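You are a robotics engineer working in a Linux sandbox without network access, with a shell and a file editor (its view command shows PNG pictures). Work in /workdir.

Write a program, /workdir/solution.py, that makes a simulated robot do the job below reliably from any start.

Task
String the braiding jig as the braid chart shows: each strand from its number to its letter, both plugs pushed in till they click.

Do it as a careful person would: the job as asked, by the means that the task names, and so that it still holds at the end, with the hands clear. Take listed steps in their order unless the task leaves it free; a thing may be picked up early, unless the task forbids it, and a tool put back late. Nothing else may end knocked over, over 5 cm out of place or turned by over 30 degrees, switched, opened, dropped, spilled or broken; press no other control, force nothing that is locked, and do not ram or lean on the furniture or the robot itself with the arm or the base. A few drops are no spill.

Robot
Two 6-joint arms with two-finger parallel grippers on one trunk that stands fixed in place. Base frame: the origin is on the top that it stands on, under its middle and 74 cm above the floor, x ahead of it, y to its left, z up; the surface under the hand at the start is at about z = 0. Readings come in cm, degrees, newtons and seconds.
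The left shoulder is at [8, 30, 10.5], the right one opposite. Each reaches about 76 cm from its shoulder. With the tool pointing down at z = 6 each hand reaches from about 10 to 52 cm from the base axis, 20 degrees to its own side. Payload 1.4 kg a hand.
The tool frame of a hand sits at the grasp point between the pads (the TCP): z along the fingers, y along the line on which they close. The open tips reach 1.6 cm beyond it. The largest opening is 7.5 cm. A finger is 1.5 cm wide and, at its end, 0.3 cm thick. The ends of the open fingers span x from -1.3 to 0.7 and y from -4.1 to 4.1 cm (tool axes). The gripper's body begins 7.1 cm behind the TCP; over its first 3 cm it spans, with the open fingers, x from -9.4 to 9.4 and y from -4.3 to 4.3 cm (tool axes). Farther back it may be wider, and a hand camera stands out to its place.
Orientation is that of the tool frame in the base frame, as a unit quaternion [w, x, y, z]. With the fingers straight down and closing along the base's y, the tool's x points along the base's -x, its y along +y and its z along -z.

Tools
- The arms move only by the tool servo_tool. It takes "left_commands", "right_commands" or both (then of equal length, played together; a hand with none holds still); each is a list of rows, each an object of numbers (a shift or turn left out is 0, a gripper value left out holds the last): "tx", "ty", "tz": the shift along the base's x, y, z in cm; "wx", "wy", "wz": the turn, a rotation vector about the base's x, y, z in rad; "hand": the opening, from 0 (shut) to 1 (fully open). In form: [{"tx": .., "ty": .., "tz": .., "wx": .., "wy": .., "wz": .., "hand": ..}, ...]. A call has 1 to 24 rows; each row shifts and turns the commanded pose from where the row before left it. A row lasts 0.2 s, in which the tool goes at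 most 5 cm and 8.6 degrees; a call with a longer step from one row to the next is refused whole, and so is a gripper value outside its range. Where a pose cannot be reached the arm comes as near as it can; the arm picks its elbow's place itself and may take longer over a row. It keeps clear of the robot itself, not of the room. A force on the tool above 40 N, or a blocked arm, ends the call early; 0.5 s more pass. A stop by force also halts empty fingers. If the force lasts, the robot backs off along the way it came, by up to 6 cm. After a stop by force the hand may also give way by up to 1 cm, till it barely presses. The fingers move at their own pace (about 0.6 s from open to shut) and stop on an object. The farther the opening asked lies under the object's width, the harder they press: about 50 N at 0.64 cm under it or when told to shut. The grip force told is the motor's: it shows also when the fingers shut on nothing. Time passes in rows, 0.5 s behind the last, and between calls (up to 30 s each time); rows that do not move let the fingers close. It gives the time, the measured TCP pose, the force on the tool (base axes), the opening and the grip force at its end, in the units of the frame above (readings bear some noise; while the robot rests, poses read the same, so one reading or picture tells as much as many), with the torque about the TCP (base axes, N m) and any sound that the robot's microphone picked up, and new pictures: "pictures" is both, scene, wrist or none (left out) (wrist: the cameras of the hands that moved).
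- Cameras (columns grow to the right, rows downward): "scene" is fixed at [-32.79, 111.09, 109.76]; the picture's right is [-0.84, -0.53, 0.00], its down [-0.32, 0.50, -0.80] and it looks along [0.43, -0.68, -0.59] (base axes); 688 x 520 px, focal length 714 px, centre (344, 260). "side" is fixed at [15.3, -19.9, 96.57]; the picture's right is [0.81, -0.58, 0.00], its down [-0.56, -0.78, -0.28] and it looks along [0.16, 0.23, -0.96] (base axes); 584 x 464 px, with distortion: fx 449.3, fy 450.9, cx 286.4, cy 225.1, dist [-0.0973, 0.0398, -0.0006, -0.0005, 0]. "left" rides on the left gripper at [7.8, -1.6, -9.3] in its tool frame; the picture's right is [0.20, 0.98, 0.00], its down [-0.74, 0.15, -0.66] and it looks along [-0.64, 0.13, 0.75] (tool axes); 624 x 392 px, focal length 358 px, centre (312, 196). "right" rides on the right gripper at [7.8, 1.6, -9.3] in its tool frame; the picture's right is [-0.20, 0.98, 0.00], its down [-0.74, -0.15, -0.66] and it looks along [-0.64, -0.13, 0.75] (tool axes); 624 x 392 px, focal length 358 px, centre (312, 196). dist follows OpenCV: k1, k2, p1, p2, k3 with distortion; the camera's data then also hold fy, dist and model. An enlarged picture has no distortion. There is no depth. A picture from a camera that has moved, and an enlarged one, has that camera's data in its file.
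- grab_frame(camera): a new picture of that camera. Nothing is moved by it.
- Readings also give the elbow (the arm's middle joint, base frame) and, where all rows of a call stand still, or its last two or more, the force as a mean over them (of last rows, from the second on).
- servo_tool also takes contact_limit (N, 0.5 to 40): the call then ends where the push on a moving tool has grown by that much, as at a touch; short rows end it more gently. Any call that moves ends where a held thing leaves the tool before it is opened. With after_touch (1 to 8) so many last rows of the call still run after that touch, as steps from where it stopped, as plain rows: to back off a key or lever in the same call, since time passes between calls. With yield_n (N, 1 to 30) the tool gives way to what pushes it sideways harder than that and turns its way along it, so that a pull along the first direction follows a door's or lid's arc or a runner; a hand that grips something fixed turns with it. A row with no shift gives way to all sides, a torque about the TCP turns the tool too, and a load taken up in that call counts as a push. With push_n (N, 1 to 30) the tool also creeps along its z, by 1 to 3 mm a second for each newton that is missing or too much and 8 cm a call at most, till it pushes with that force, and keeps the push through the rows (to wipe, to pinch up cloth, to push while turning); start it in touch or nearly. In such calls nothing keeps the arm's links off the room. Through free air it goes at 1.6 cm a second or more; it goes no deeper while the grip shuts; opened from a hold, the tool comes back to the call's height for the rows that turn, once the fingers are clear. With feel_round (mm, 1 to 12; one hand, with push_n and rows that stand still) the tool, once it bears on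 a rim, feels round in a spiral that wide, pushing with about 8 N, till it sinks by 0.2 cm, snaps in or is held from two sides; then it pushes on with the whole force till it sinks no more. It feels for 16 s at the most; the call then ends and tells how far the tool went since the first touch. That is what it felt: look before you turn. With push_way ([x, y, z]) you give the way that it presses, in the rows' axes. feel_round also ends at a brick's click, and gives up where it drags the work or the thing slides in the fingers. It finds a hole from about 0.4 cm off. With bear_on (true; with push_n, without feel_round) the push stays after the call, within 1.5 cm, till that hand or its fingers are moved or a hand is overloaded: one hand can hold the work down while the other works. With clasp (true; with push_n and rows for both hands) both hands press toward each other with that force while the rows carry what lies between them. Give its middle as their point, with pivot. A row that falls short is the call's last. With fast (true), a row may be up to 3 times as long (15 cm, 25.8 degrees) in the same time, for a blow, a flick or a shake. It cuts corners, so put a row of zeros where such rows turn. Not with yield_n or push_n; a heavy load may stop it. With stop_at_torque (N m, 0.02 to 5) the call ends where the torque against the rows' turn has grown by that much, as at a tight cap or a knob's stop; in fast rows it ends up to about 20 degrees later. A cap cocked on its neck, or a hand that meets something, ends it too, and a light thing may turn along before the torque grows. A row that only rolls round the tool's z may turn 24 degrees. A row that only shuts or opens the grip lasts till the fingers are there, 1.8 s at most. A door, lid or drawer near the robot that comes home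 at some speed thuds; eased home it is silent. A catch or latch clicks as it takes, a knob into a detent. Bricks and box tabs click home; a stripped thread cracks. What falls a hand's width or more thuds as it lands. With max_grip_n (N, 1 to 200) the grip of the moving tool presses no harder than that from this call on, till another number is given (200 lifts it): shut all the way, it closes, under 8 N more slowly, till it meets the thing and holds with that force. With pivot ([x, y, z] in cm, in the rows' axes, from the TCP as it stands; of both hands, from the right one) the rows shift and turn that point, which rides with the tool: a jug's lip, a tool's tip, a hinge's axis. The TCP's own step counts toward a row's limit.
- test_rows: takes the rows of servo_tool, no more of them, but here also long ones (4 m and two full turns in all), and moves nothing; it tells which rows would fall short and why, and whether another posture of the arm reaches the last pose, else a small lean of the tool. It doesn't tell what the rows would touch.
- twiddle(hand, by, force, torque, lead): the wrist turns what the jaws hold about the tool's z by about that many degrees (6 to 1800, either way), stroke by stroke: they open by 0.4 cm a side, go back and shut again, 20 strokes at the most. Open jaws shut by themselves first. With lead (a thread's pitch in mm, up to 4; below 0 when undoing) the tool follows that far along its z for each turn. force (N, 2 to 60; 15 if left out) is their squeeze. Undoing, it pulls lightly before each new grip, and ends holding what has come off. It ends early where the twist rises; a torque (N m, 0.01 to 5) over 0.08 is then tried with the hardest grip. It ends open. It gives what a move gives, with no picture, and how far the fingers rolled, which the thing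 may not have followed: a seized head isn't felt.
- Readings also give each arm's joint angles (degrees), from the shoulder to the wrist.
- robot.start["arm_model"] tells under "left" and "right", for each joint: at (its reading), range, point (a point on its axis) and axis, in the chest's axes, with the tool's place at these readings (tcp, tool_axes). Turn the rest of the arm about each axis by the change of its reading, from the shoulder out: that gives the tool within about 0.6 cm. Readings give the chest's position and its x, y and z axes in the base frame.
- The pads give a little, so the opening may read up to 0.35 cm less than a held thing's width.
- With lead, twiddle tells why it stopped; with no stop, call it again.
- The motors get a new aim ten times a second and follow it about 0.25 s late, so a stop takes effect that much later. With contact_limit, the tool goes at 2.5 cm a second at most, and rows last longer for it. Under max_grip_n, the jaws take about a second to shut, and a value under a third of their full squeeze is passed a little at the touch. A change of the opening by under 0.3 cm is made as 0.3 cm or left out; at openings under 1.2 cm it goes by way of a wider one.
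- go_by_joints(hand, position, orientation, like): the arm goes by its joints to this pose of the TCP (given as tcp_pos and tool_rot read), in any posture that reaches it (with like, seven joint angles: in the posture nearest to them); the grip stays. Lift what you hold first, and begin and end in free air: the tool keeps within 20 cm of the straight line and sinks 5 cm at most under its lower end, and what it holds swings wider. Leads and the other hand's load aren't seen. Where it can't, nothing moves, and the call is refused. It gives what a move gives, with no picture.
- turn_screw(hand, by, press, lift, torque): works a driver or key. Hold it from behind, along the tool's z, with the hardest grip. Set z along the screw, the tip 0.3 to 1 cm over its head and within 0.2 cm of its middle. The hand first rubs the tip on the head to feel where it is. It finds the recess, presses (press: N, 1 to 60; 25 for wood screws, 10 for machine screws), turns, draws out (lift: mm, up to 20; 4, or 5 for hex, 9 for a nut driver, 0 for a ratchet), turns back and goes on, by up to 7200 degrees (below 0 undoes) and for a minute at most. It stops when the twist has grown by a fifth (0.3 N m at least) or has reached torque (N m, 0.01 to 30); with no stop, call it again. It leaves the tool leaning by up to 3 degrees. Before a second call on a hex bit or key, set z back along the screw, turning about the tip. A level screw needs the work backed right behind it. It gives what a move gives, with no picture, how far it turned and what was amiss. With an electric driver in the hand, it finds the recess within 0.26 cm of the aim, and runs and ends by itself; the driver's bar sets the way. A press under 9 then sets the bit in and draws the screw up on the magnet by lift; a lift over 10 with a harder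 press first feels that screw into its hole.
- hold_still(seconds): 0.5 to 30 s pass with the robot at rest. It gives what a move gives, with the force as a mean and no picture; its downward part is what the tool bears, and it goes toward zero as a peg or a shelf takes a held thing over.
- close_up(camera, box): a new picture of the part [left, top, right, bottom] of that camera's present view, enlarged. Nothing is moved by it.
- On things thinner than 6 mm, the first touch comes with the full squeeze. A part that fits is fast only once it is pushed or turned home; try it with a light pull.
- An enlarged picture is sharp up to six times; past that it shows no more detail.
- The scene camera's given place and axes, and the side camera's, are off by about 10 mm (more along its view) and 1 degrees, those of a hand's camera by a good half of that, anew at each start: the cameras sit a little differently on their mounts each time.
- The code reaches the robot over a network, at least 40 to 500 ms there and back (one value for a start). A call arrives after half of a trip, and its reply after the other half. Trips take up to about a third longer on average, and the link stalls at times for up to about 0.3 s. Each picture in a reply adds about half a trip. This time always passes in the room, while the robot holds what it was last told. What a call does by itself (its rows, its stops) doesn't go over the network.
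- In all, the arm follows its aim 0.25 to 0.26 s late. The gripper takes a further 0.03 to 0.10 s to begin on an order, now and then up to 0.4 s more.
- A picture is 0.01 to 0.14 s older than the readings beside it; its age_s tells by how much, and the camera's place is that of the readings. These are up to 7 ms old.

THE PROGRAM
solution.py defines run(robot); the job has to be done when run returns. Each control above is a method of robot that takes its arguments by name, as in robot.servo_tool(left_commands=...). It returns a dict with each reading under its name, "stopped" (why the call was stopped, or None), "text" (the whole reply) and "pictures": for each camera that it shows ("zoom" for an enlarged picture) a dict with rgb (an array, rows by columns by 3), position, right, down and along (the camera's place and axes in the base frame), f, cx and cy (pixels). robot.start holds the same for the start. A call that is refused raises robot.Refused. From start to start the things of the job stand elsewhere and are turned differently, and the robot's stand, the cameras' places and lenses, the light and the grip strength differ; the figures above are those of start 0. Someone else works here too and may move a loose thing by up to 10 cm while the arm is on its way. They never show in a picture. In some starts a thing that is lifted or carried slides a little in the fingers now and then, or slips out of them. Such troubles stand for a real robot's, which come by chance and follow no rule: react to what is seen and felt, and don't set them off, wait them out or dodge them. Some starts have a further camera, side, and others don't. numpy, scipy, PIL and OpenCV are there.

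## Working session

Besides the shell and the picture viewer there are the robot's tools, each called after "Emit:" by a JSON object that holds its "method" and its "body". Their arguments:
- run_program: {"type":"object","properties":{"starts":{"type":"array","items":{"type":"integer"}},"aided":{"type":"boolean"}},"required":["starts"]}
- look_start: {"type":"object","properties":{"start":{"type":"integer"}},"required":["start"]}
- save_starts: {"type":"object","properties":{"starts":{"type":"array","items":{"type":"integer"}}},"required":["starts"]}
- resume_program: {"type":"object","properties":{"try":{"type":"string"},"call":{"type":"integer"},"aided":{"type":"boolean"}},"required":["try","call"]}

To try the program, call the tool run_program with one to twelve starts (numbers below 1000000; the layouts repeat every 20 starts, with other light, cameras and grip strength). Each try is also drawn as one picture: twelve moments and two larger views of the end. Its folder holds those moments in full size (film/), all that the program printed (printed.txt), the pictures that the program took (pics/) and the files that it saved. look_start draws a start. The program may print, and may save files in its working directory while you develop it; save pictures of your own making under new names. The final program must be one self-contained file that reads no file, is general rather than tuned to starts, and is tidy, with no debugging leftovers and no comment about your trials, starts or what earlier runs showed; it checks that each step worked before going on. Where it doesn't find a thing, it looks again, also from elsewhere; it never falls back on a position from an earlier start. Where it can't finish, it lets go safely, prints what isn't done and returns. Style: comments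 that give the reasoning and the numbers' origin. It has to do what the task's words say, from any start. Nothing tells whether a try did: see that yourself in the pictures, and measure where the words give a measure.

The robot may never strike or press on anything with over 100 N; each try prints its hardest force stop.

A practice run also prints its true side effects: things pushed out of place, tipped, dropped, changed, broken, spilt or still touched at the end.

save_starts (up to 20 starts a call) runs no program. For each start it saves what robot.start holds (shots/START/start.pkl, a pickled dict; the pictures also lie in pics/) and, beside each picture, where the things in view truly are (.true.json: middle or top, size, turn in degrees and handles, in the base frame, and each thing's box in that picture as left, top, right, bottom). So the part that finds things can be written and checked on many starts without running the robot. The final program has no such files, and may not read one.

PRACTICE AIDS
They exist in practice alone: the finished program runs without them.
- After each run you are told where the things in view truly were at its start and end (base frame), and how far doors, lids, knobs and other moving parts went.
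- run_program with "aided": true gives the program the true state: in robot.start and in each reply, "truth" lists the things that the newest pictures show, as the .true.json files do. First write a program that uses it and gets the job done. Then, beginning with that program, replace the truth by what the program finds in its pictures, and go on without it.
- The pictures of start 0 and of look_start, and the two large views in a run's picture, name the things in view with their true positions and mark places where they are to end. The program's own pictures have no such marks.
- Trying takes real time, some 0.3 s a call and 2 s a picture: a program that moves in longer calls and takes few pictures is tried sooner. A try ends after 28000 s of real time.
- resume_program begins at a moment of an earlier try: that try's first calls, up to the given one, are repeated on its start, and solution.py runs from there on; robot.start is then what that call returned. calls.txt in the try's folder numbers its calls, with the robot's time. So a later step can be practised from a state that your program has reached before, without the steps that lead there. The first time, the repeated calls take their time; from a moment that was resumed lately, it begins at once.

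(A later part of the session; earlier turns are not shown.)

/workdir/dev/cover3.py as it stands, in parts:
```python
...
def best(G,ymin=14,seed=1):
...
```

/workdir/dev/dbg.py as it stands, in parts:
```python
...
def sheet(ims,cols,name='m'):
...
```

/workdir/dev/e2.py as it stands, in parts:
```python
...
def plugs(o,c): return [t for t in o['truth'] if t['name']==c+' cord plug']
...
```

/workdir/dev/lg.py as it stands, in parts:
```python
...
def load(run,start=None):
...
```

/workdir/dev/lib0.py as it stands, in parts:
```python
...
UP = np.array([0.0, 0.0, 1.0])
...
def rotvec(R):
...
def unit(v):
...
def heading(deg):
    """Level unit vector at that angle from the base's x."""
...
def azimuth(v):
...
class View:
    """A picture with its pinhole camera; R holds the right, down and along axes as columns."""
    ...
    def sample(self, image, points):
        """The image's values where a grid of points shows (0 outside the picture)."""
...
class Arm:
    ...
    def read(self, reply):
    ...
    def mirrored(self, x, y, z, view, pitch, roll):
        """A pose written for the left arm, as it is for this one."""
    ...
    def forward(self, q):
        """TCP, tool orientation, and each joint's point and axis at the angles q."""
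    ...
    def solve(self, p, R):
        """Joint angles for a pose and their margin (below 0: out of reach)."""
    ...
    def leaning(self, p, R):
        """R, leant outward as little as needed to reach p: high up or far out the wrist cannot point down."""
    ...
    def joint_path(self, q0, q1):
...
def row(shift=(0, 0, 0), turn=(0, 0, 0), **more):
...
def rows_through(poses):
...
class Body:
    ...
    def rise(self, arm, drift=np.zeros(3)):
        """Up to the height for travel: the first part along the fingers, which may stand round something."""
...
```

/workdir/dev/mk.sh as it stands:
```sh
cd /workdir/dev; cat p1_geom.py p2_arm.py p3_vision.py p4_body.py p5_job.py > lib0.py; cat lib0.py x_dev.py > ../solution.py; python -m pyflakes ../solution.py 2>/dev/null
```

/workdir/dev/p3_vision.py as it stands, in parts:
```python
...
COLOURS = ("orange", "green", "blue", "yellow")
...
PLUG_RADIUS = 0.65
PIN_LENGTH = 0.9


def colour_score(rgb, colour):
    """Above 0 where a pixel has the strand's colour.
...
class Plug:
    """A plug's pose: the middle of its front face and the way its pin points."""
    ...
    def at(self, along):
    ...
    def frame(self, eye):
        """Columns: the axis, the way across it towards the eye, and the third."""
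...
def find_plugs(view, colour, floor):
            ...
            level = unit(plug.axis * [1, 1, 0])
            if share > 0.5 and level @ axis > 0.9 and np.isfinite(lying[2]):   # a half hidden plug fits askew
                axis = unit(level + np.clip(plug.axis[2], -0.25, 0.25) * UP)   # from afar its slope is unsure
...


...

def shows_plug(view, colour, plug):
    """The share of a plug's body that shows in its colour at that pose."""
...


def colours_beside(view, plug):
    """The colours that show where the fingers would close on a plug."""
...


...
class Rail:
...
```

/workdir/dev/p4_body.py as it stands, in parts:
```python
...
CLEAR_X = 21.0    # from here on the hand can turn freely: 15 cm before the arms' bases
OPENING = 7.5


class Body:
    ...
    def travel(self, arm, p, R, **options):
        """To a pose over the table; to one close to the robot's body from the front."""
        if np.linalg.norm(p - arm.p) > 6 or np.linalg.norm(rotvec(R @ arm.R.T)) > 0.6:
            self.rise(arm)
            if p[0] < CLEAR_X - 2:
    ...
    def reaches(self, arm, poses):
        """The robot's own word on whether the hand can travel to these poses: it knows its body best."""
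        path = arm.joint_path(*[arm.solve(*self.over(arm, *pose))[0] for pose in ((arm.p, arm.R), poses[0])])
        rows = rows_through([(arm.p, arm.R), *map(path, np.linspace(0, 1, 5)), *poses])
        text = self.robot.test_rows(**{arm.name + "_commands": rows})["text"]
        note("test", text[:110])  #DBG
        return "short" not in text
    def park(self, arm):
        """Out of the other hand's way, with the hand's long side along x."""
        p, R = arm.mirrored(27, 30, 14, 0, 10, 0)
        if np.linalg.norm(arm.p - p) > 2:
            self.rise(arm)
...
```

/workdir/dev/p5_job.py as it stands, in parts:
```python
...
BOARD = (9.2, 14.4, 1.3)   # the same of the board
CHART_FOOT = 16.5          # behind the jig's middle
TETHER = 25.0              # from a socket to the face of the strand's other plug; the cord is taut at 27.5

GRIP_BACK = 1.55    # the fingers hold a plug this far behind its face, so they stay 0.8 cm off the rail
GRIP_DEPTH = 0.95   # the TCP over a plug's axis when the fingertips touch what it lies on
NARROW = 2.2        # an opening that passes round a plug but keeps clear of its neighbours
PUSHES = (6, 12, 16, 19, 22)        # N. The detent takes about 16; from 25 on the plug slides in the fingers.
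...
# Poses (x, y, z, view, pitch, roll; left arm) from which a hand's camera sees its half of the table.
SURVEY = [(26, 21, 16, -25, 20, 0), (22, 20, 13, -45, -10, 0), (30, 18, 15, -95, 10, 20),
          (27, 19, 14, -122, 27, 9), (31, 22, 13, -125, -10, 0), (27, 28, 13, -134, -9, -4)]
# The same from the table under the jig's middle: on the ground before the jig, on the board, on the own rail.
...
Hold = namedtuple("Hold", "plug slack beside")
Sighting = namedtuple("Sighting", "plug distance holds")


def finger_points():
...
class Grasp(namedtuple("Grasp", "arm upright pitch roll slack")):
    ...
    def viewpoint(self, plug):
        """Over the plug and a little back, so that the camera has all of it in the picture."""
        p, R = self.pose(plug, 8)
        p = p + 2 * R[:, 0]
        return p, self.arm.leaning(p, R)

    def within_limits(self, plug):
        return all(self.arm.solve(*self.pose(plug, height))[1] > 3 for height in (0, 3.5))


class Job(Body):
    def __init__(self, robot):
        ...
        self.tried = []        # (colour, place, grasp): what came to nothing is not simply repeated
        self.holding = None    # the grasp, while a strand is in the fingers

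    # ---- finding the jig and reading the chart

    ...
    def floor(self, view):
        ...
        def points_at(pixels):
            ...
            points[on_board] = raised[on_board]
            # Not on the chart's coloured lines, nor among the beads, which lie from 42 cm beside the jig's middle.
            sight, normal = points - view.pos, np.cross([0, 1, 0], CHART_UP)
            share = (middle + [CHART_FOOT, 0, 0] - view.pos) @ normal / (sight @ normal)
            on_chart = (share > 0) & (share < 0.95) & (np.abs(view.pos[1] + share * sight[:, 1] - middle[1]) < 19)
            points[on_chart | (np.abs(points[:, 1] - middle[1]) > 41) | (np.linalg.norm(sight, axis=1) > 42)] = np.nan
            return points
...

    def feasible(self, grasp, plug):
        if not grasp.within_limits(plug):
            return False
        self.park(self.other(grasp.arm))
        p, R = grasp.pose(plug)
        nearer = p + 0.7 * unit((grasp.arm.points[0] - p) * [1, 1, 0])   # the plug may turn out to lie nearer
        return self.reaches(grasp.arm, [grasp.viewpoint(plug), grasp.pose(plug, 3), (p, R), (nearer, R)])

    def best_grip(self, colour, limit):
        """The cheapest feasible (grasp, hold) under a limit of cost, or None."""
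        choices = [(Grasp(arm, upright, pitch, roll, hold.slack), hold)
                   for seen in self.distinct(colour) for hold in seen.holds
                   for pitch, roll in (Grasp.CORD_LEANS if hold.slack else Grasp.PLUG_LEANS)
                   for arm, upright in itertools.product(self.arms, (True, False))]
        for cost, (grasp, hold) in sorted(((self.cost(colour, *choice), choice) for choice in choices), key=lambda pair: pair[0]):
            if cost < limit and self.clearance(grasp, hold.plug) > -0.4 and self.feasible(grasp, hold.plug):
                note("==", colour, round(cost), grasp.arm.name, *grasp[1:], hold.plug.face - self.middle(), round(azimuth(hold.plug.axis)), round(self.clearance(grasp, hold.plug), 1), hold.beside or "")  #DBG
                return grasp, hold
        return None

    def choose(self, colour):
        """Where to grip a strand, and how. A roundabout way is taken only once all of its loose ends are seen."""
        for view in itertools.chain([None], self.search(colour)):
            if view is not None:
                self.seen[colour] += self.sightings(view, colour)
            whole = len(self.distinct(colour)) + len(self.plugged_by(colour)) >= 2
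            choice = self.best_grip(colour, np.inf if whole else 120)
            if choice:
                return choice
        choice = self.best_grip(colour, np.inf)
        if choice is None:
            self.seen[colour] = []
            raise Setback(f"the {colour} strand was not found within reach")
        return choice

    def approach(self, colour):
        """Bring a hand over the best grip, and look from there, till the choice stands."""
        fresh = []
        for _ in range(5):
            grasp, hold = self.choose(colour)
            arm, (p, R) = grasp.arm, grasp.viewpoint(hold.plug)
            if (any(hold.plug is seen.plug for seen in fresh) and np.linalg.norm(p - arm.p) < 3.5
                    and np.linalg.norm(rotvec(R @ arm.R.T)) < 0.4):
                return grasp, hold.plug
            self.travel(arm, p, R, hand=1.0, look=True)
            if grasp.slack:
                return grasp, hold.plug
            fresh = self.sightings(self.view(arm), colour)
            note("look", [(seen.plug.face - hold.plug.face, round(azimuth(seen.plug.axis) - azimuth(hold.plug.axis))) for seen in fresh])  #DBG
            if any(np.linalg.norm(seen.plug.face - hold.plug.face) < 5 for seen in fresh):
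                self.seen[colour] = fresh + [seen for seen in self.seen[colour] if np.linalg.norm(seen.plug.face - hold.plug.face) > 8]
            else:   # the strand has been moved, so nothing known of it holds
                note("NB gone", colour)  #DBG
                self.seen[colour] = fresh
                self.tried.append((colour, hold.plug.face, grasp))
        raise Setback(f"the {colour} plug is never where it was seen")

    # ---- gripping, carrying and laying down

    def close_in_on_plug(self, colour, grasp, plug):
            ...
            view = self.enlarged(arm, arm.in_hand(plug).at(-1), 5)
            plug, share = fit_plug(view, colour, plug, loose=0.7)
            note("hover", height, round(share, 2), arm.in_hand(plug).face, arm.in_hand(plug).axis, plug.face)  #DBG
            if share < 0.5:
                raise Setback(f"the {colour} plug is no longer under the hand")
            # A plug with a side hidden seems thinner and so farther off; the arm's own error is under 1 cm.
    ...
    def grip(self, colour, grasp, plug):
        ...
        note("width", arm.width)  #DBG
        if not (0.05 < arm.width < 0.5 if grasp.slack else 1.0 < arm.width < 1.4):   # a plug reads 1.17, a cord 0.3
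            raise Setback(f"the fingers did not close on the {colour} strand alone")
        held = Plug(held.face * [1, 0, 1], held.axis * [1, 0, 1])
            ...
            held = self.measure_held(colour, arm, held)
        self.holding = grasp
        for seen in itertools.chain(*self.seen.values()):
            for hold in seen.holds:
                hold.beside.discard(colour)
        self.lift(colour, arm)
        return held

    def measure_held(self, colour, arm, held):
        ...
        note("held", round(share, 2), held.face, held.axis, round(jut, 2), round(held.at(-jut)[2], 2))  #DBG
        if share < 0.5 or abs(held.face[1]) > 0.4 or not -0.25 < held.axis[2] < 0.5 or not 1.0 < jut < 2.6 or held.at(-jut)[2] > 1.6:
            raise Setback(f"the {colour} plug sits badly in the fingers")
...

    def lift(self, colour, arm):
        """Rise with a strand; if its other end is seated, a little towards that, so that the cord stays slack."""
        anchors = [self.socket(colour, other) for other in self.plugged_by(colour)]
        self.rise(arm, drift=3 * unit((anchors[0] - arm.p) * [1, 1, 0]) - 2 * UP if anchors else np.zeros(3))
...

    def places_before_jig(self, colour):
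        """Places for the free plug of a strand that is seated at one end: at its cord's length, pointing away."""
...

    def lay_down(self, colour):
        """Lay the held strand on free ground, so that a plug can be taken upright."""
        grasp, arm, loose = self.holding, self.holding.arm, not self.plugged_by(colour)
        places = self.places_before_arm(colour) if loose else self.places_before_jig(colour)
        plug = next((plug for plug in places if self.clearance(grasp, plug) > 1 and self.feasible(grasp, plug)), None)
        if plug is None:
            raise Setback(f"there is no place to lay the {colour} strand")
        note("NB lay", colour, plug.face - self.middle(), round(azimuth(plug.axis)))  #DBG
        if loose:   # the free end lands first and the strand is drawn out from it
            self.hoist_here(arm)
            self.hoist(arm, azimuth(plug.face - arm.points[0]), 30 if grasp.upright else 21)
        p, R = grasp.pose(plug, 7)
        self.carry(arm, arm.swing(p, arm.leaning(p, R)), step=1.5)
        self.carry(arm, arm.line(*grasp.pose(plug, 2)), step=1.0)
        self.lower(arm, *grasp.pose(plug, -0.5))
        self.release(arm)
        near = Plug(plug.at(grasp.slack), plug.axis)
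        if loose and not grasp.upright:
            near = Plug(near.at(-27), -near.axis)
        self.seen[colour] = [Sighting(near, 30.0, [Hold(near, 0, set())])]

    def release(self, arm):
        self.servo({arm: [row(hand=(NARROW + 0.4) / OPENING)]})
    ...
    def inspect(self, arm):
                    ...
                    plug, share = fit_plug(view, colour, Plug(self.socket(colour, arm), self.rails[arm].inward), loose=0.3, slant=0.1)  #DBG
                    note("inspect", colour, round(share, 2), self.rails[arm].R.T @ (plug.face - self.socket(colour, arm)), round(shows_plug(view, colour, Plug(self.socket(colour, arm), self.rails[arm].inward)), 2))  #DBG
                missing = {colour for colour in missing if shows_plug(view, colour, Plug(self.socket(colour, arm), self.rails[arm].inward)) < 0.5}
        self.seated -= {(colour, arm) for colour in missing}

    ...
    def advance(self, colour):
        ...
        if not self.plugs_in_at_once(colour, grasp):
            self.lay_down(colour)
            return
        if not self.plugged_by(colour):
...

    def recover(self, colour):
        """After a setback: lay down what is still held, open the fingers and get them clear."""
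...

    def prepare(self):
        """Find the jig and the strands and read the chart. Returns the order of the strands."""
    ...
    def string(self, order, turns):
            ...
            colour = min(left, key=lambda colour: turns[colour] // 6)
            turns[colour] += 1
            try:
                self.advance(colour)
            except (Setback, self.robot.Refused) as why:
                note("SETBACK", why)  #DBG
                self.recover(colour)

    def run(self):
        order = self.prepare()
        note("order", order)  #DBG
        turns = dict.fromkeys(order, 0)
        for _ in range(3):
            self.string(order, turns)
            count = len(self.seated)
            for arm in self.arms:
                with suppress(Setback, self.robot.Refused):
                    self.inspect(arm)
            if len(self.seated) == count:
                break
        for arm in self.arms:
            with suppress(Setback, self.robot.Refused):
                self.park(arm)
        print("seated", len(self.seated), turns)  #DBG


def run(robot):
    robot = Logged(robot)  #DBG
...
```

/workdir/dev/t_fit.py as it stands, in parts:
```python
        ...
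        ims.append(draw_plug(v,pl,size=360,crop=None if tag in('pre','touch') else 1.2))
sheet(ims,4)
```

View /workdir/tmp/m.png

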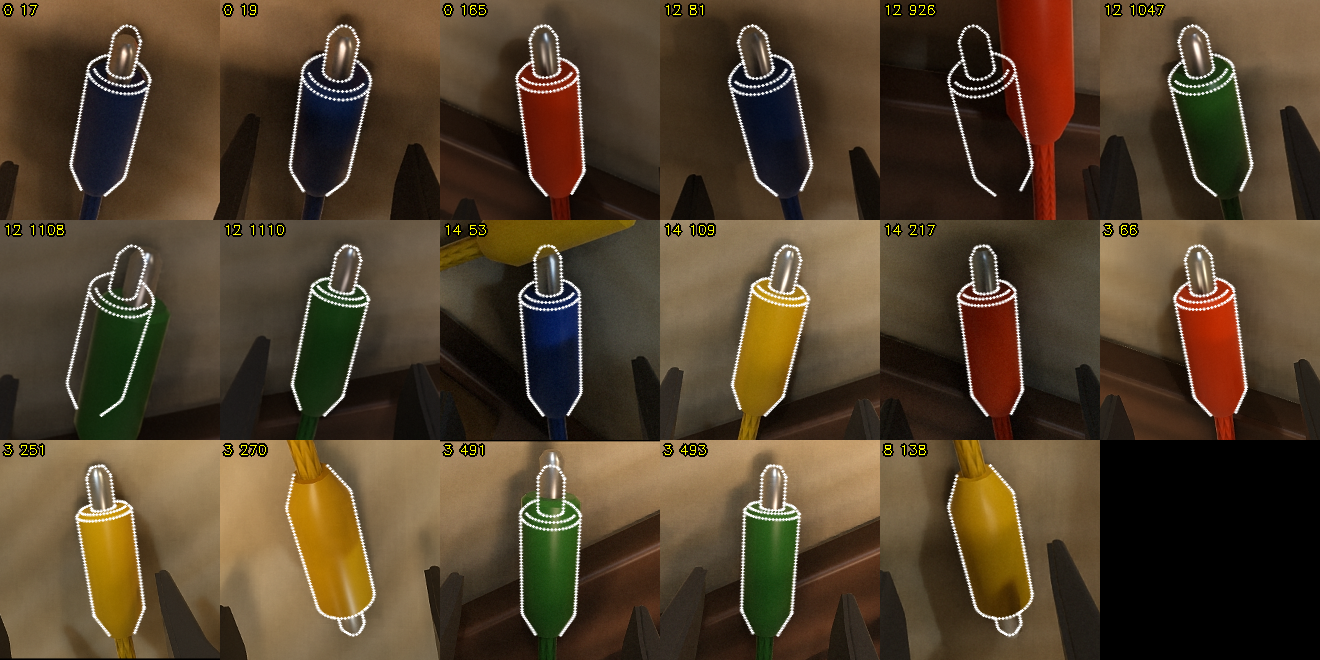

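```bash
cd /workdir/dev; cp p5_job.py old/p5_job_b.py; cp p4_body.py old/p4_body_b.py; python - <<'E'
def edit(path, pairs):
    s=open(path).read()
    for a,b in pairs:
        assert s.count(a)==1,(path,a[:60],s.count(a))
        s=s.replace(a,b)
    open(path,'w').write(s)
def between(path,a,b,new):
    s=open(path).read(); i=s.index(a); j=s.index(b,i); open(path,'w').write(s[:i]+new+s[j:])

between('p3_vision.py','def shows_plug','def colours_beside','''def coverage(view, colour, plug, reach=0.0):
    """The share of a plug's body that shows in its colour, for each shift across the view up to `reach` cm."""
    along, across = np.meshgrid(np.arange(-2.6 - reach, reach, 0.1), np.arange(-0.6 - reach, 0.6 + reach, 0.1))
    grid = plug.face + along[..., None] * plug.axis + across[..., None] * plug.frame(view.pos)[:, 2]
    return ndimage.uniform_filter(1.0 * (colour_score(view.sample(view.rgb, grid), colour) > 0), (12, 26), mode="constant"), grid


def centred(view, colour, plug):
    """The plug, shifted across the view onto the thickest part of its colour nearby."""
    share, grid = coverage(view, colour, plug, 2.0)
    shifts = (grid - plug.at(-1.3)).reshape(-1, 3)
    return Plug(plug.face + shifts[np.argmax(share.ravel() - 0.1 * np.linalg.norm(shifts, axis=1))], plug.axis)


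''')
edit('p3_vision.py',[
("if share > 0.5 and level @ axis","if share > SEEN and level @ axis"),
("PIN_LENGTH = 0.9\n","PIN_LENGTH = 0.9\nSEEN = 0.35   # the share of a plug's outline that must show in its colour: a fit beside it has 0.1, a glossy plug 0.5\n"),
])
edit('p4_body.py',[
('''        """The robot's own word on whether the hand can travel to these poses: it knows its body best."""
        path = arm.joint_path(*[arm.solve(*self.over(arm, *pose))[0] for pose in ((arm.p, arm.R), poses[0])])
        rows = rows_through([(arm.p, arm.R), *map(path, np.linspace(0, 1, 5)), *poses])
        text = self.robot.test_rows(**{arm.name + "_commands": rows})["text"]
''','''        """The robot's own word (it knows its body best) on whether a hand can go there once the other is parked."""
        def rows_to(arm, poses):
            path = arm.joint_path(*[arm.solve(*self.over(arm, *pose))[0] for pose in ((arm.p, arm.R), poses[0])])
            return rows_through([(arm.p, arm.R), *map(path, np.linspace(0, 1, 5)), *poses])

        other = self.other(arm)
        first, then = rows_to(other, [other.mirrored(*PARKED)]), rows_to(arm, poses)
        text = self.robot.test_rows(**{other.name + "_commands": first + [row()] * len(then),
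                                       arm.name + "_commands": [row()] * len(first) + then})["text"]
'''),
('''        """Out of the other hand's way, with the hand's long side along x."""
        p, R = arm.mirrored(27, 30, 14, 0, 10, 0)
''','''        p, R = arm.mirrored(*PARKED)
'''),
("OPENING = 7.5\n","OPENING = 7.5\nPARKED = (27, 30, 14, 0, 10, 0)   # out of the other hand's way, with the hand's long side along the wall\n"),
('''        """To a pose over the table; to one close to the robot's body from the front."""
''','''        """To a pose over the table; to one close to the robot's body from the front."""
        self.park(self.other(arm))
'''),
])
edit('p5_job.py',[
("CHART_FOOT = 16.5          # behind the jig's middle\n",
 "CHART_FOOT = 16.5          # behind the jig's middle\nWALLS = (35.0, -51.0)      # the table stands in a corner: x and y from the jig's middle\nFREE_GROUND = 37.0         # to either side of it; the beads lie from 42 on\n"),
('''        """Over the plug and a little back, so that the camera has all of it in the picture."""
        p, R = self.pose(plug, 8)
        p = p + 2 * R[:, 0]
        return p, self.arm.leaning(p, R)

    def within_limits(self, plug):
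        return all(self.arm.solve(*self.pose(plug, height))[1] > 3 for height in (0, 3.5))
''','''        """Over the place and so far back that the camera has both it and the whole plug in the picture."""
        p, R = self.pose(plug, 8)
        p = p + (2 + self.slack * self.upright) * R[:, 0]
        return p, self.arm.leaning(p, R)
'''),
("        self.holding = None    # the grasp, while a strand is in the fingers\n",
 "        self.holding = None    # the grasp, while a strand is in the fingers\n        self.taken_from = None\n"),
("            # Not on the chart's coloured lines, nor among the beads, which lie from 42 cm beside the jig's middle.\n",
 "            # Not on the chart's coloured lines, nor among the beads, nor so far off that a degree is a cm.\n"),
("(np.abs(points[:, 1] - middle[1]) > 41)","(np.abs(points[:, 1] - middle[1]) > FREE_GROUND + 4)"),
("            plug, share = fit_plug(view, colour, plug, loose=0.7)\n","            plug, share = fit_plug(view, colour, centred(view, colour, plug), loose=0.7)\n"),
("            if share < 0.5:\n","            if share < SEEN:\n"),
("        if share < 0.5 or abs(held","        if share < SEEN or abs(held"),
("        self.holding = grasp\n","        self.holding, self.taken_from = grasp, plug\n"),
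("round(shows_plug(view, colour, Plug(self.socket(colour, arm), self.rails[arm].inward)), 2))","round(coverage(view, colour, Plug(self.socket(colour, arm), self.rails[arm].inward), 0.5)[0].max(), 2))"),
("""                missing = {colour for colour in missing if shows_plug(view, colour, Plug(self.socket(colour, arm), self.rails[arm].inward)) < 0.5}
""","""                plugs = {colour: Plug(self.socket(colour, arm), self.rails[arm].inward) for colour in missing}
                missing = {colour for colour in missing if coverage(view, colour, plugs[colour], 0.5)[0].max() < 0.45}
"""),
])
between('p5_job.py','    def feasible(','    def choose(','''    def feasible(self, grasp, plug):
        """Whether the arm gets there with its joints inside their limits and clear of the walls and of itself."""
        arm, poses = grasp.arm, [grasp.viewpoint(plug), grasp.pose(plug, 3.5), grasp.pose(plug)]
        for q, margin in (arm.solve(*pose) for pose in poses):
            joints = arm.forward(q)[2] - self.middle()   # the links are up to 6.5 cm thick round their joints
            if margin < 3 or joints[:, 0].max() > WALLS[0] - 8 or joints[:, 1].min() < WALLS[1] + 8:
                return False
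        nearer = 1.5 * unit((arm.points[0] - plug.face) * [1, 1, 0])   # than seen, or than commanded
        return self.reaches(arm, poses + [(p + nearer, R) for p, R in poses[::-1]])

    def places_before_jig(self, colour, grasp):
        """Places for the free plug of a strand that is seated at one end: at its cord's length, pointing away."""
        other = self.plugged_by(colour)[0]
        anchor = self.socket(colour, other) * [1, 1, 0]
        for turn, aim in itertools.product((0, 25, -25, 50, -50, 80, -80), ((-17, -5), (-15, -8), (-17, 0))):
            way = unit(self.middle() + [aim[0], aim[1] * other.side, 0] - anchor)
            yield Plug(anchor + (TETHER - grasp.slack) * way + PLUG_RADIUS * UP, heading(azimuth(way) + turn))

    def places_before_arm(self, colour, grasp):
        """Places for a loose strand: straight out from the arm's base, from 18 cm (clear of the arm) to 45 cm."""
        base = grasp.arm.points[0] * [1, 1, 0] + PLUG_RADIUS * UP
        others = [hold.plug.face for other in COLOURS if other != colour for seen in self.distinct(other) for hold in seen.holds]

        def room(bearing):
            return min([6.0, *(np.linalg.norm(base + 19.5 * heading(bearing) - point) for point in others)])

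        for way in map(heading, sorted((0, 8, -8, 16, -16), key=lambda bearing: -room(bearing))):
            if abs((base + 45 * way - self.middle())[1]) < FREE_GROUND:
                yield Plug(base + (18 + grasp.slack) * way, -way) if grasp.upright else Plug(base + (45 - grasp.slack) * way, way)

    def place_for(self, colour, grasp):
        """Where a strand held in that way can be laid so that a plug can then be taken upright, or None."""
        places = (self.places_before_jig if self.plugged_by(colour) else self.places_before_arm)(colour, grasp)
        return next((plug for plug in places if self.clearance(grasp, plug) > 1 and self.feasible(grasp, plug)), None)

    def best_grip(self, colour, limit):
        """The cheapest feasible (grasp, hold) under a limit of cost, or None."""
        choices = [(Grasp(arm, upright, pitch, roll, hold.slack), hold)
                   for seen in self.distinct(colour) for hold in seen.holds
                   for pitch, roll in (Grasp.CORD_LEANS if hold.slack else Grasp.PLUG_LEANS)
                   for arm, upright in itertools.product(self.arms, (True, False))]
        for cost, (grasp, hold) in sorted(((self.cost(colour, *choice), choice) for choice in choices), key=lambda pair: pair[0]):
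            if (cost < limit and self.clearance(grasp, hold.plug) > -0.4 and self.feasible(grasp, hold.plug)
                    and (self.plugs_in_at_once(colour, grasp) or self.place_for(colour, grasp))):
                note("==", colour, round(cost), grasp.arm.name, *grasp[1:], hold.plug.face - self.middle(), round(azimuth(hold.plug.axis)), round(self.clearance(grasp, hold.plug), 1), hold.beside or "")  #DBG
                return grasp, hold
        return None

''')
between('p5_job.py','    def approach(','    # ---- gripping','''    def approach(self, colour):
        """Bring a hand over the best grip, and look from there, till the choice stands."""
        fresh, (grasp, hold) = [], self.choose(colour)
        for _ in range(5):
            arm = grasp.arm
            self.travel(arm, *grasp.viewpoint(hold.plug), hand=1.0, look=True)
            fresh = self.sightings(self.view(arm), colour)
            note("look", [(seen.plug.face - hold.plug.at(hold.slack), round(azimuth(seen.plug.axis) - azimuth(hold.plug.axis))) for seen in fresh])  #DBG
            if any(np.linalg.norm(seen.plug.face - hold.plug.at(hold.slack)) < 7 for seen in fresh):
                self.seen[colour] = fresh + [seen for seen in self.seen[colour] if np.linalg.norm(seen.plug.face - hold.plug.face) > 14]
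            else:   # the strand has been moved, so nothing known of it holds
                note("NB gone", colour)  #DBG
                self.seen[colour] = fresh
                self.tried.append((colour, hold.plug.face, grasp))
            grasp, hold = self.choose(colour)
            p, R = grasp.viewpoint(hold.plug)
            if (grasp.arm is arm and any(hold is other for seen in fresh for other in seen.holds)
                    and np.linalg.norm(p - arm.p) < 7 and np.linalg.norm(rotvec(R @ arm.R.T)) < 0.45):
                return grasp, hold.plug
        raise Setback(f"the {colour} plug is never where it was seen")

''')
between('p5_job.py','    def places_before_jig(self, colour):','    def release(','''    def lay_down(self, colour):
        """Lay the held strand on free ground, or else back where it lay."""
        grasp, arm, loose = self.holding, self.holding.arm, not self.plugged_by(colour)
        plug = self.place_for(colour, grasp) or self.taken_from
        note("NB lay", colour, plug.face - self.middle(), round(azimuth(plug.axis)))  #DBG
        if loose:   # the free end lands first and the strand is drawn out from it
            self.hoist_here(arm)
            self.hoist(arm, azimuth(plug.face - arm.points[0]), 30 if grasp.upright else 21)
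        p, R = grasp.pose(plug, 7)
        self.carry(arm, arm.swing(p, arm.leaning(p, R)), step=1.5)
        self.carry(arm, arm.line(*grasp.pose(plug, 2)), step=1.0)
        self.lower(arm, *grasp.pose(plug, -0.5))
        self.release(arm)
        near = Plug(plug.at(grasp.slack), plug.axis)
        if loose and not grasp.upright:
            near = Plug(near.at(-27), -near.axis)
        self.seen[colour] = [Sighting(near, 30.0, [Hold(near, 0, set())])]

''')
E
sh mk.sh; sed -i 's/fit_plug(s\[.view.\],s\[.c.\],prev,loose=.7)/fit_plug(s["view"],s["c"],centred(s["view"],s["c"],prev),loose=.7)/; s/ or abs(P.at(-1.35).*>1:/:/' t_hover.py; python t_hover.py | cut -c1-150
cat > t_cov.py <<'E'
from rp import *
import sys
L=load(19,10); j=Job(Fake(L[0][3])); a=j.arms[0]
pic=[e[3]['pictures']['left'] for e in L[1:9] if 'left' in e[3].get('pictures',{})][0]
for e in L[1:9]:
    if 'left' in e[3].get('pictures',{}): a.read(e[3]); break
v0=View(pic); off=a.R.T@(v0.pos-a.p); Rc=a.R.T@v0.R
grey=cv2.GaussianBlur(pic['rgb'][...,0],(0,0),2); fing=ndimage.binary_dilation(ndimage.binary_opening(grey<55,np.ones((9,9))),iterations=12)
x,y=np.meshgrid(np.arange(62,0,-.2),np.arange(46,-6,-.2),indexing='ij'); G=np.stack([x,y,0*x+.65],-1)
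def cover(pose):
    p,R=a.mirrored(*pose); v=View(pic); v.pos=p+R@off; v.R=R@Rc
    ok=(v.sample((~fing).astype(np.uint8),G)>0)&(np.linalg.norm(G-v.pos,axis=-1)<41)&((G-v.pos)@v.R[:,2]>1)
    print(pose,round(a.solve(p,R)[1]))
    return ndimage.binary_erosion(ok,iterations=12,border_value=1)
ims=[]
for poses in (SURVEY,[eval(s) for s in sys.argv[1:]]):
    n=sum(cover(p)*1 for p in poses); im=np.dstack([np.clip(n,0,3)*85]*3).astype(np.uint8)
    for k in range(0,61,10): cv2.line(im,(0,(62-k)*5),(260,(62-k)*5),(255,0,0)); cv2.line(im,((46-k)*5,0),((46-k)*5,310),(255,0,0))
    ims.append(im)
sheet(ims,2)
E
python t_cov.py "(25,30,15,0,-12,0)"
```

```text
0 17 blue True 0.66 0.21 1 [31.27 23.05  0.38] [-0.95 -0.33  0.  ] [31.37 22.99  0.58] [-0.94 -0.34  0.01] ([32.5, 23.4, 0.7], 90) [1.23, 1.28, 1.21, 
0 19 blue False 0.5 0.04 0 [31.37 22.99  0.58] [-0.94 -0.34  0.01] [31.35 22.98  0.55] [-0.94 -0.34  0.01] ([32.5, 23.4, 0.7], 90) [1.24, 1.21, 1.21, 
12 81 blue False 0.82 0.74 2 [10.79 -6.81 -0.38] [-0.88 -0.47 -0.11] [10.2  -6.76  0.14] [-0.88 -0.47 -0.08] ([9.6, -4.6, 0.7], 85) [1.4, 1.4, 1.34, 1
12 1047 green False 0.83 0.14 1 [ 22.85 -31.97   0.9 ] [-0.99 -0.05  0.11] [ 22.92 -31.92   1.02] [-0.99 -0.05  0.12] ([24.7, -31.6, 0.7], 90) [1.4, 1
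[[0.17 0.37]
 [0.37 1.5 ]
 [0.74 6.93]] 0.2711896449327469
(26, 21, 16, -25, 20, 0) 21
(22, 20, 13, -45, -10, 0) 4
(30, 18, 15, -95, 10, 20) 29
(27, 19, 14, -122, 27, 9) 9
(31, 22, 13, -125, -10, 0) 14
(27, 28, 13, -134, -9, -4) 8
(25, 30, 15, 0, -12, 0) -2
```

View /workdir/tmp/m.png

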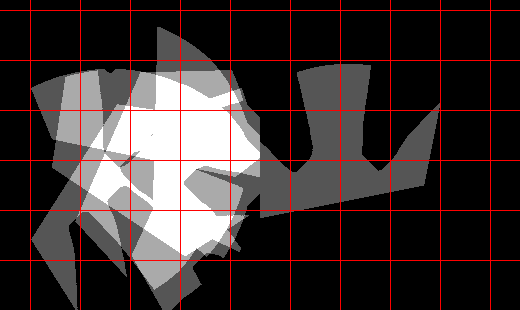

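```bash
cd /workdir/dev; python - <<'E'
s=open('t_cov.py').read()
s=s.replace("for poses in (SURVEY,[eval(s) for s in sys.argv[1:]]):","for poses in [SURVEY+[eval(s)] for s in sys.argv[1:]]:").replace("sheet(ims,2)","sheet(ims,4)").replace("print(pose,round(a.solve(p,R)[1]))","pose in SURVEY or print(pose,round(a.solve(p,R)[1]))")
open('t_cov.py','w').write(s)
E
python t_cov.py "(24,28,13,90,0,-10)" "(26,27,13,105,0,-10)" "(21,30,12,0,-8,0)" "(23,28,13,60,-5,-10)"
```

```text
(24, 28, 13, 90, 0, -10) 14
(26, 27, 13, 105, 0, -10) 15
(21, 30, 12, 0, -8, 0) 7
(23, 28, 13, 60, -5, -10) 13
```

View /workdir/tmp/m.png

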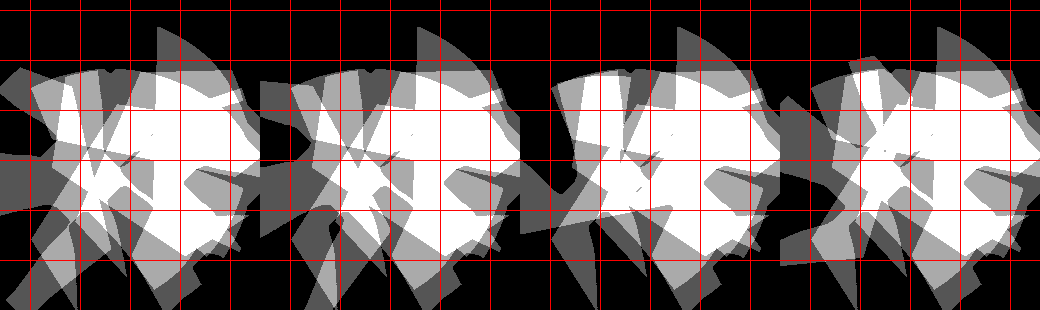

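```bash
cd /workdir/dev; cat > ed.py <<'E'
def edit(path, pairs):
    s=open(path).read()
    for a,b in pairs:
        assert s.count(a)==1,(path,a[:60],s.count(a))
        s=s.replace(a,b)
    open(path,'w').write(s)
def between(path,a,b,new):
    s=open(path).read(); i=s.index(a); j=s.index(b,i) if b else len(s); open(path,'w').write(s[:i]+new+s[j:])
E
python - <<'E'
from ed import *
edit('p5_job.py',[("""SURVEY = [(26, 21, 16, -25, 20, 0), (22, 20, 13, -45, -10, 0), (30, 18, 15, -95, 10, 20),
""","""SURVEY = [(24, 28, 13, 90, 0, -10), (26, 21, 16, -25, 20, 0), (22, 20, 13, -45, -10, 0), (30, 18, 15, -95, 10, 20),
""")])
between('p5_job.py','    def recover(','    def prepare(','''    def attempt(self, step, *arguments):
        """Do a step. After a setback: lay down what is still held, open the fingers and get them clear."""
        try:
            return step(*arguments)
        except (Setback, self.robot.Refused) as why:
            note("SETBACK", why)  #DBG
            self.trouble = why
        with suppress(Setback, self.robot.Refused):
            if self.holding:
                self.lift(self.holding.colour, self.holding.arm)
                self.lay_down(self.holding.colour)
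        for arm in self.arms:
            with suppress(Setback, self.robot.Refused):
                if arm.width < NARROW:
                    self.release(arm)
                self.rise(arm)
        self.holding = None
        return None

''')
between('p5_job.py','            turns[colour] += 1\n','def run(robot):','''            turns[colour] += 1
            self.attempt(self.advance, colour)

    def run(self):
        order = self.attempt(self.prepare) or self.attempt(self.prepare) or []
        note("order", order)  #DBG
        turns = dict.fromkeys(order, 0)
        for _ in range(3):
            self.string(order, turns)
            count = len(self.seated)
            for arm in self.arms:
                self.attempt(self.inspect, arm)
            if len(self.seated) == count:
                break
        for arm in self.arms:
            self.attempt(self.park, arm)
        missing = [f"{colour} at its {end}" for colour in COLOURS for arm, end in zip(self.arms, ("number", "letter"))
                   if (colour, arm) not in self.seated]
        print(f"Not plugged in: {', '.join(missing)}. Last trouble: {self.trouble}." if missing
              else "All eight plugs have clicked into the sockets that the chart shows.")
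        print("seated", len(self.seated), turns)  #DBG


''')
s=open('p5_job.py').read()
print([l for l in s.split('\n') if 'self.holding' in l or 'taken_from' in l])
E
```

```text
['        self.holding = None    # the grasp, while a strand is in the fingers', '        self.taken_from = None', '        self.holding, self.taken_from = grasp, plug', '        if self.holding.arm.width < (0.05 if self.holding.slack else 0.9):', '        grasp, arm, loose = self.holding, self.holding.arm, not self.plugged_by(colour)', '        plug = self.place_for(colour, grasp) or self.taken_from', '        self.holding = None', '            if self.holding:', '                self.lift(self.holding.colour, self.holding.arm)', '                self.lay_down(self.holding.colour)', '        self.holding = None']
```

```bash
cd /workdir/dev; python - <<'E'
from ed import *
edit('p5_job.py',[
("        self.holding = None    # the grasp, while a strand is in the fingers\n        self.taken_from = None\n",
 "        self.holding = None    # a Load, while a strand is in the fingers\n        self.trouble = None    # the latest setback\n"),
('Sighting = namedtuple("Sighting", "plug distance holds")\n','Sighting = namedtuple("Sighting", "plug distance holds")\nLoad = namedtuple("Load", "colour grasp taken_from")\n'),
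("        self.holding, self.taken_from = grasp, plug\n","        self.holding = Load(colour, grasp, plug)\n"),
("""        if self.holding.arm.width < (0.05 if self.holding.slack else 0.9):
            raise Setback("a strand slipped out of the fingers")
""","""        colour, grasp, _ = self.holding
        if grasp.arm.width < CORD_WIDTHS[0]:
            self.holding = None
            raise Setback(f"the {colour} strand slipped out of the fingers")
        if grasp.arm.width < PLUG_WIDTHS[0] and not grasp.slack:
            self.holding = self.holding._replace(grasp=grasp._replace(slack=3))
            raise Setback(f"the {colour} plug slid out of the fingers, which now hold its cord")
"""),
("""        if not (0.05 < arm.width < 0.5 if grasp.slack else 1.0 < arm.width < 1.4):   # a plug reads 1.17, a cord 0.3
""","""        least, most = CORD_WIDTHS if grasp.slack else PLUG_WIDTHS
        if not least < arm.width < most:
"""),
("NARROW = 2.2 ","PLUG_WIDTHS, CORD_WIDTHS = (0.9, 1.4), (0.12, 0.45)   # a gripped plug reads 1.17, a cord 0.3\nNARROW = 2.2 "),
("""    def lift(self, colour, arm):
        \"\"\"Rise with a strand; if its other end is seated, a little towards that, so that the cord stays slack.\"\"\"
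""","""    def lift(self):
        \"\"\"Rise with a strand; if its other end is seated, a little towards that, so that the cord stays slack.\"\"\"
        colour, arm = self.holding.colour, self.holding.grasp.arm
"""),
("        self.lift(colour, arm)\n","        self.lift()\n"),
("    def lay_down(self, colour):","    def lay_down(self):"),
("        grasp, arm, loose = self.holding, self.holding.arm, not self.plugged_by(colour)\n        plug = self.place_for(colour, grasp) or self.taken_from\n",
 "        colour, grasp, taken_from = self.holding\n        arm, loose, plug = grasp.arm, not self.plugged_by(colour), self.place_for(colour, grasp) or taken_from\n"),
("            self.lay_down(colour)\n","            self.lay_down()\n"),
("""                self.lift(self.holding.colour, self.holding.arm)
                self.lay_down(self.holding.colour)
""","""                self.lift()
                self.lay_down()
"""),
])
E
sh mk.sh; python t_plan.py 19:8 19:12 2>&1 | tail -12
```

```text
## 8 [('yellow', 'green')] {'o': [(14, 15, 6), (41, 13, 6)], 'g': [(16, -26, 6), (39, -30, 4)], 'b': [(19, 25, 6), (43, 23, 6)], 'y': [(13, -31, 6), (38, -25, 3)]}
   orange 9 left True 0 0 0 [-24.33  19.83   0.56] 177 4.9 
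   green 6 right True 0 0 0 [-22.46 -21.12   0.57] 156 6.3 
   blue 12 left True 0 0 0 [-19.11  29.3    0.55] -180 11.4 
   yellow 6 right True 0 0 0 [-25.15 -26.69   0.73] -170 6.8 
## 12 [] {'o': [(43, 16, 6), (15, 19, 6)], 'g': [(13, -24, 6), (37, -33, 3)], 'b': [(32, 14, 6), (4, 12, 6)], 'y': [(34, -19, 6), (4, -16, 6)]}
   orange 17 left True 0 -18 0 [-12.64  18.05   0.6 ] 172 1.5 
   green 6 right True 0 0 0 [-14.9  -24.01   0.52] 157 6.2 
   blue 13 left True 0 0 0 [-23.57  11.93   0.62] -173 3.7 
   yellow 9 right True 0 0 0 [-24.18 -16.98   0.63] 174 4.0 
5.923159837722778 1.807124376296997
```

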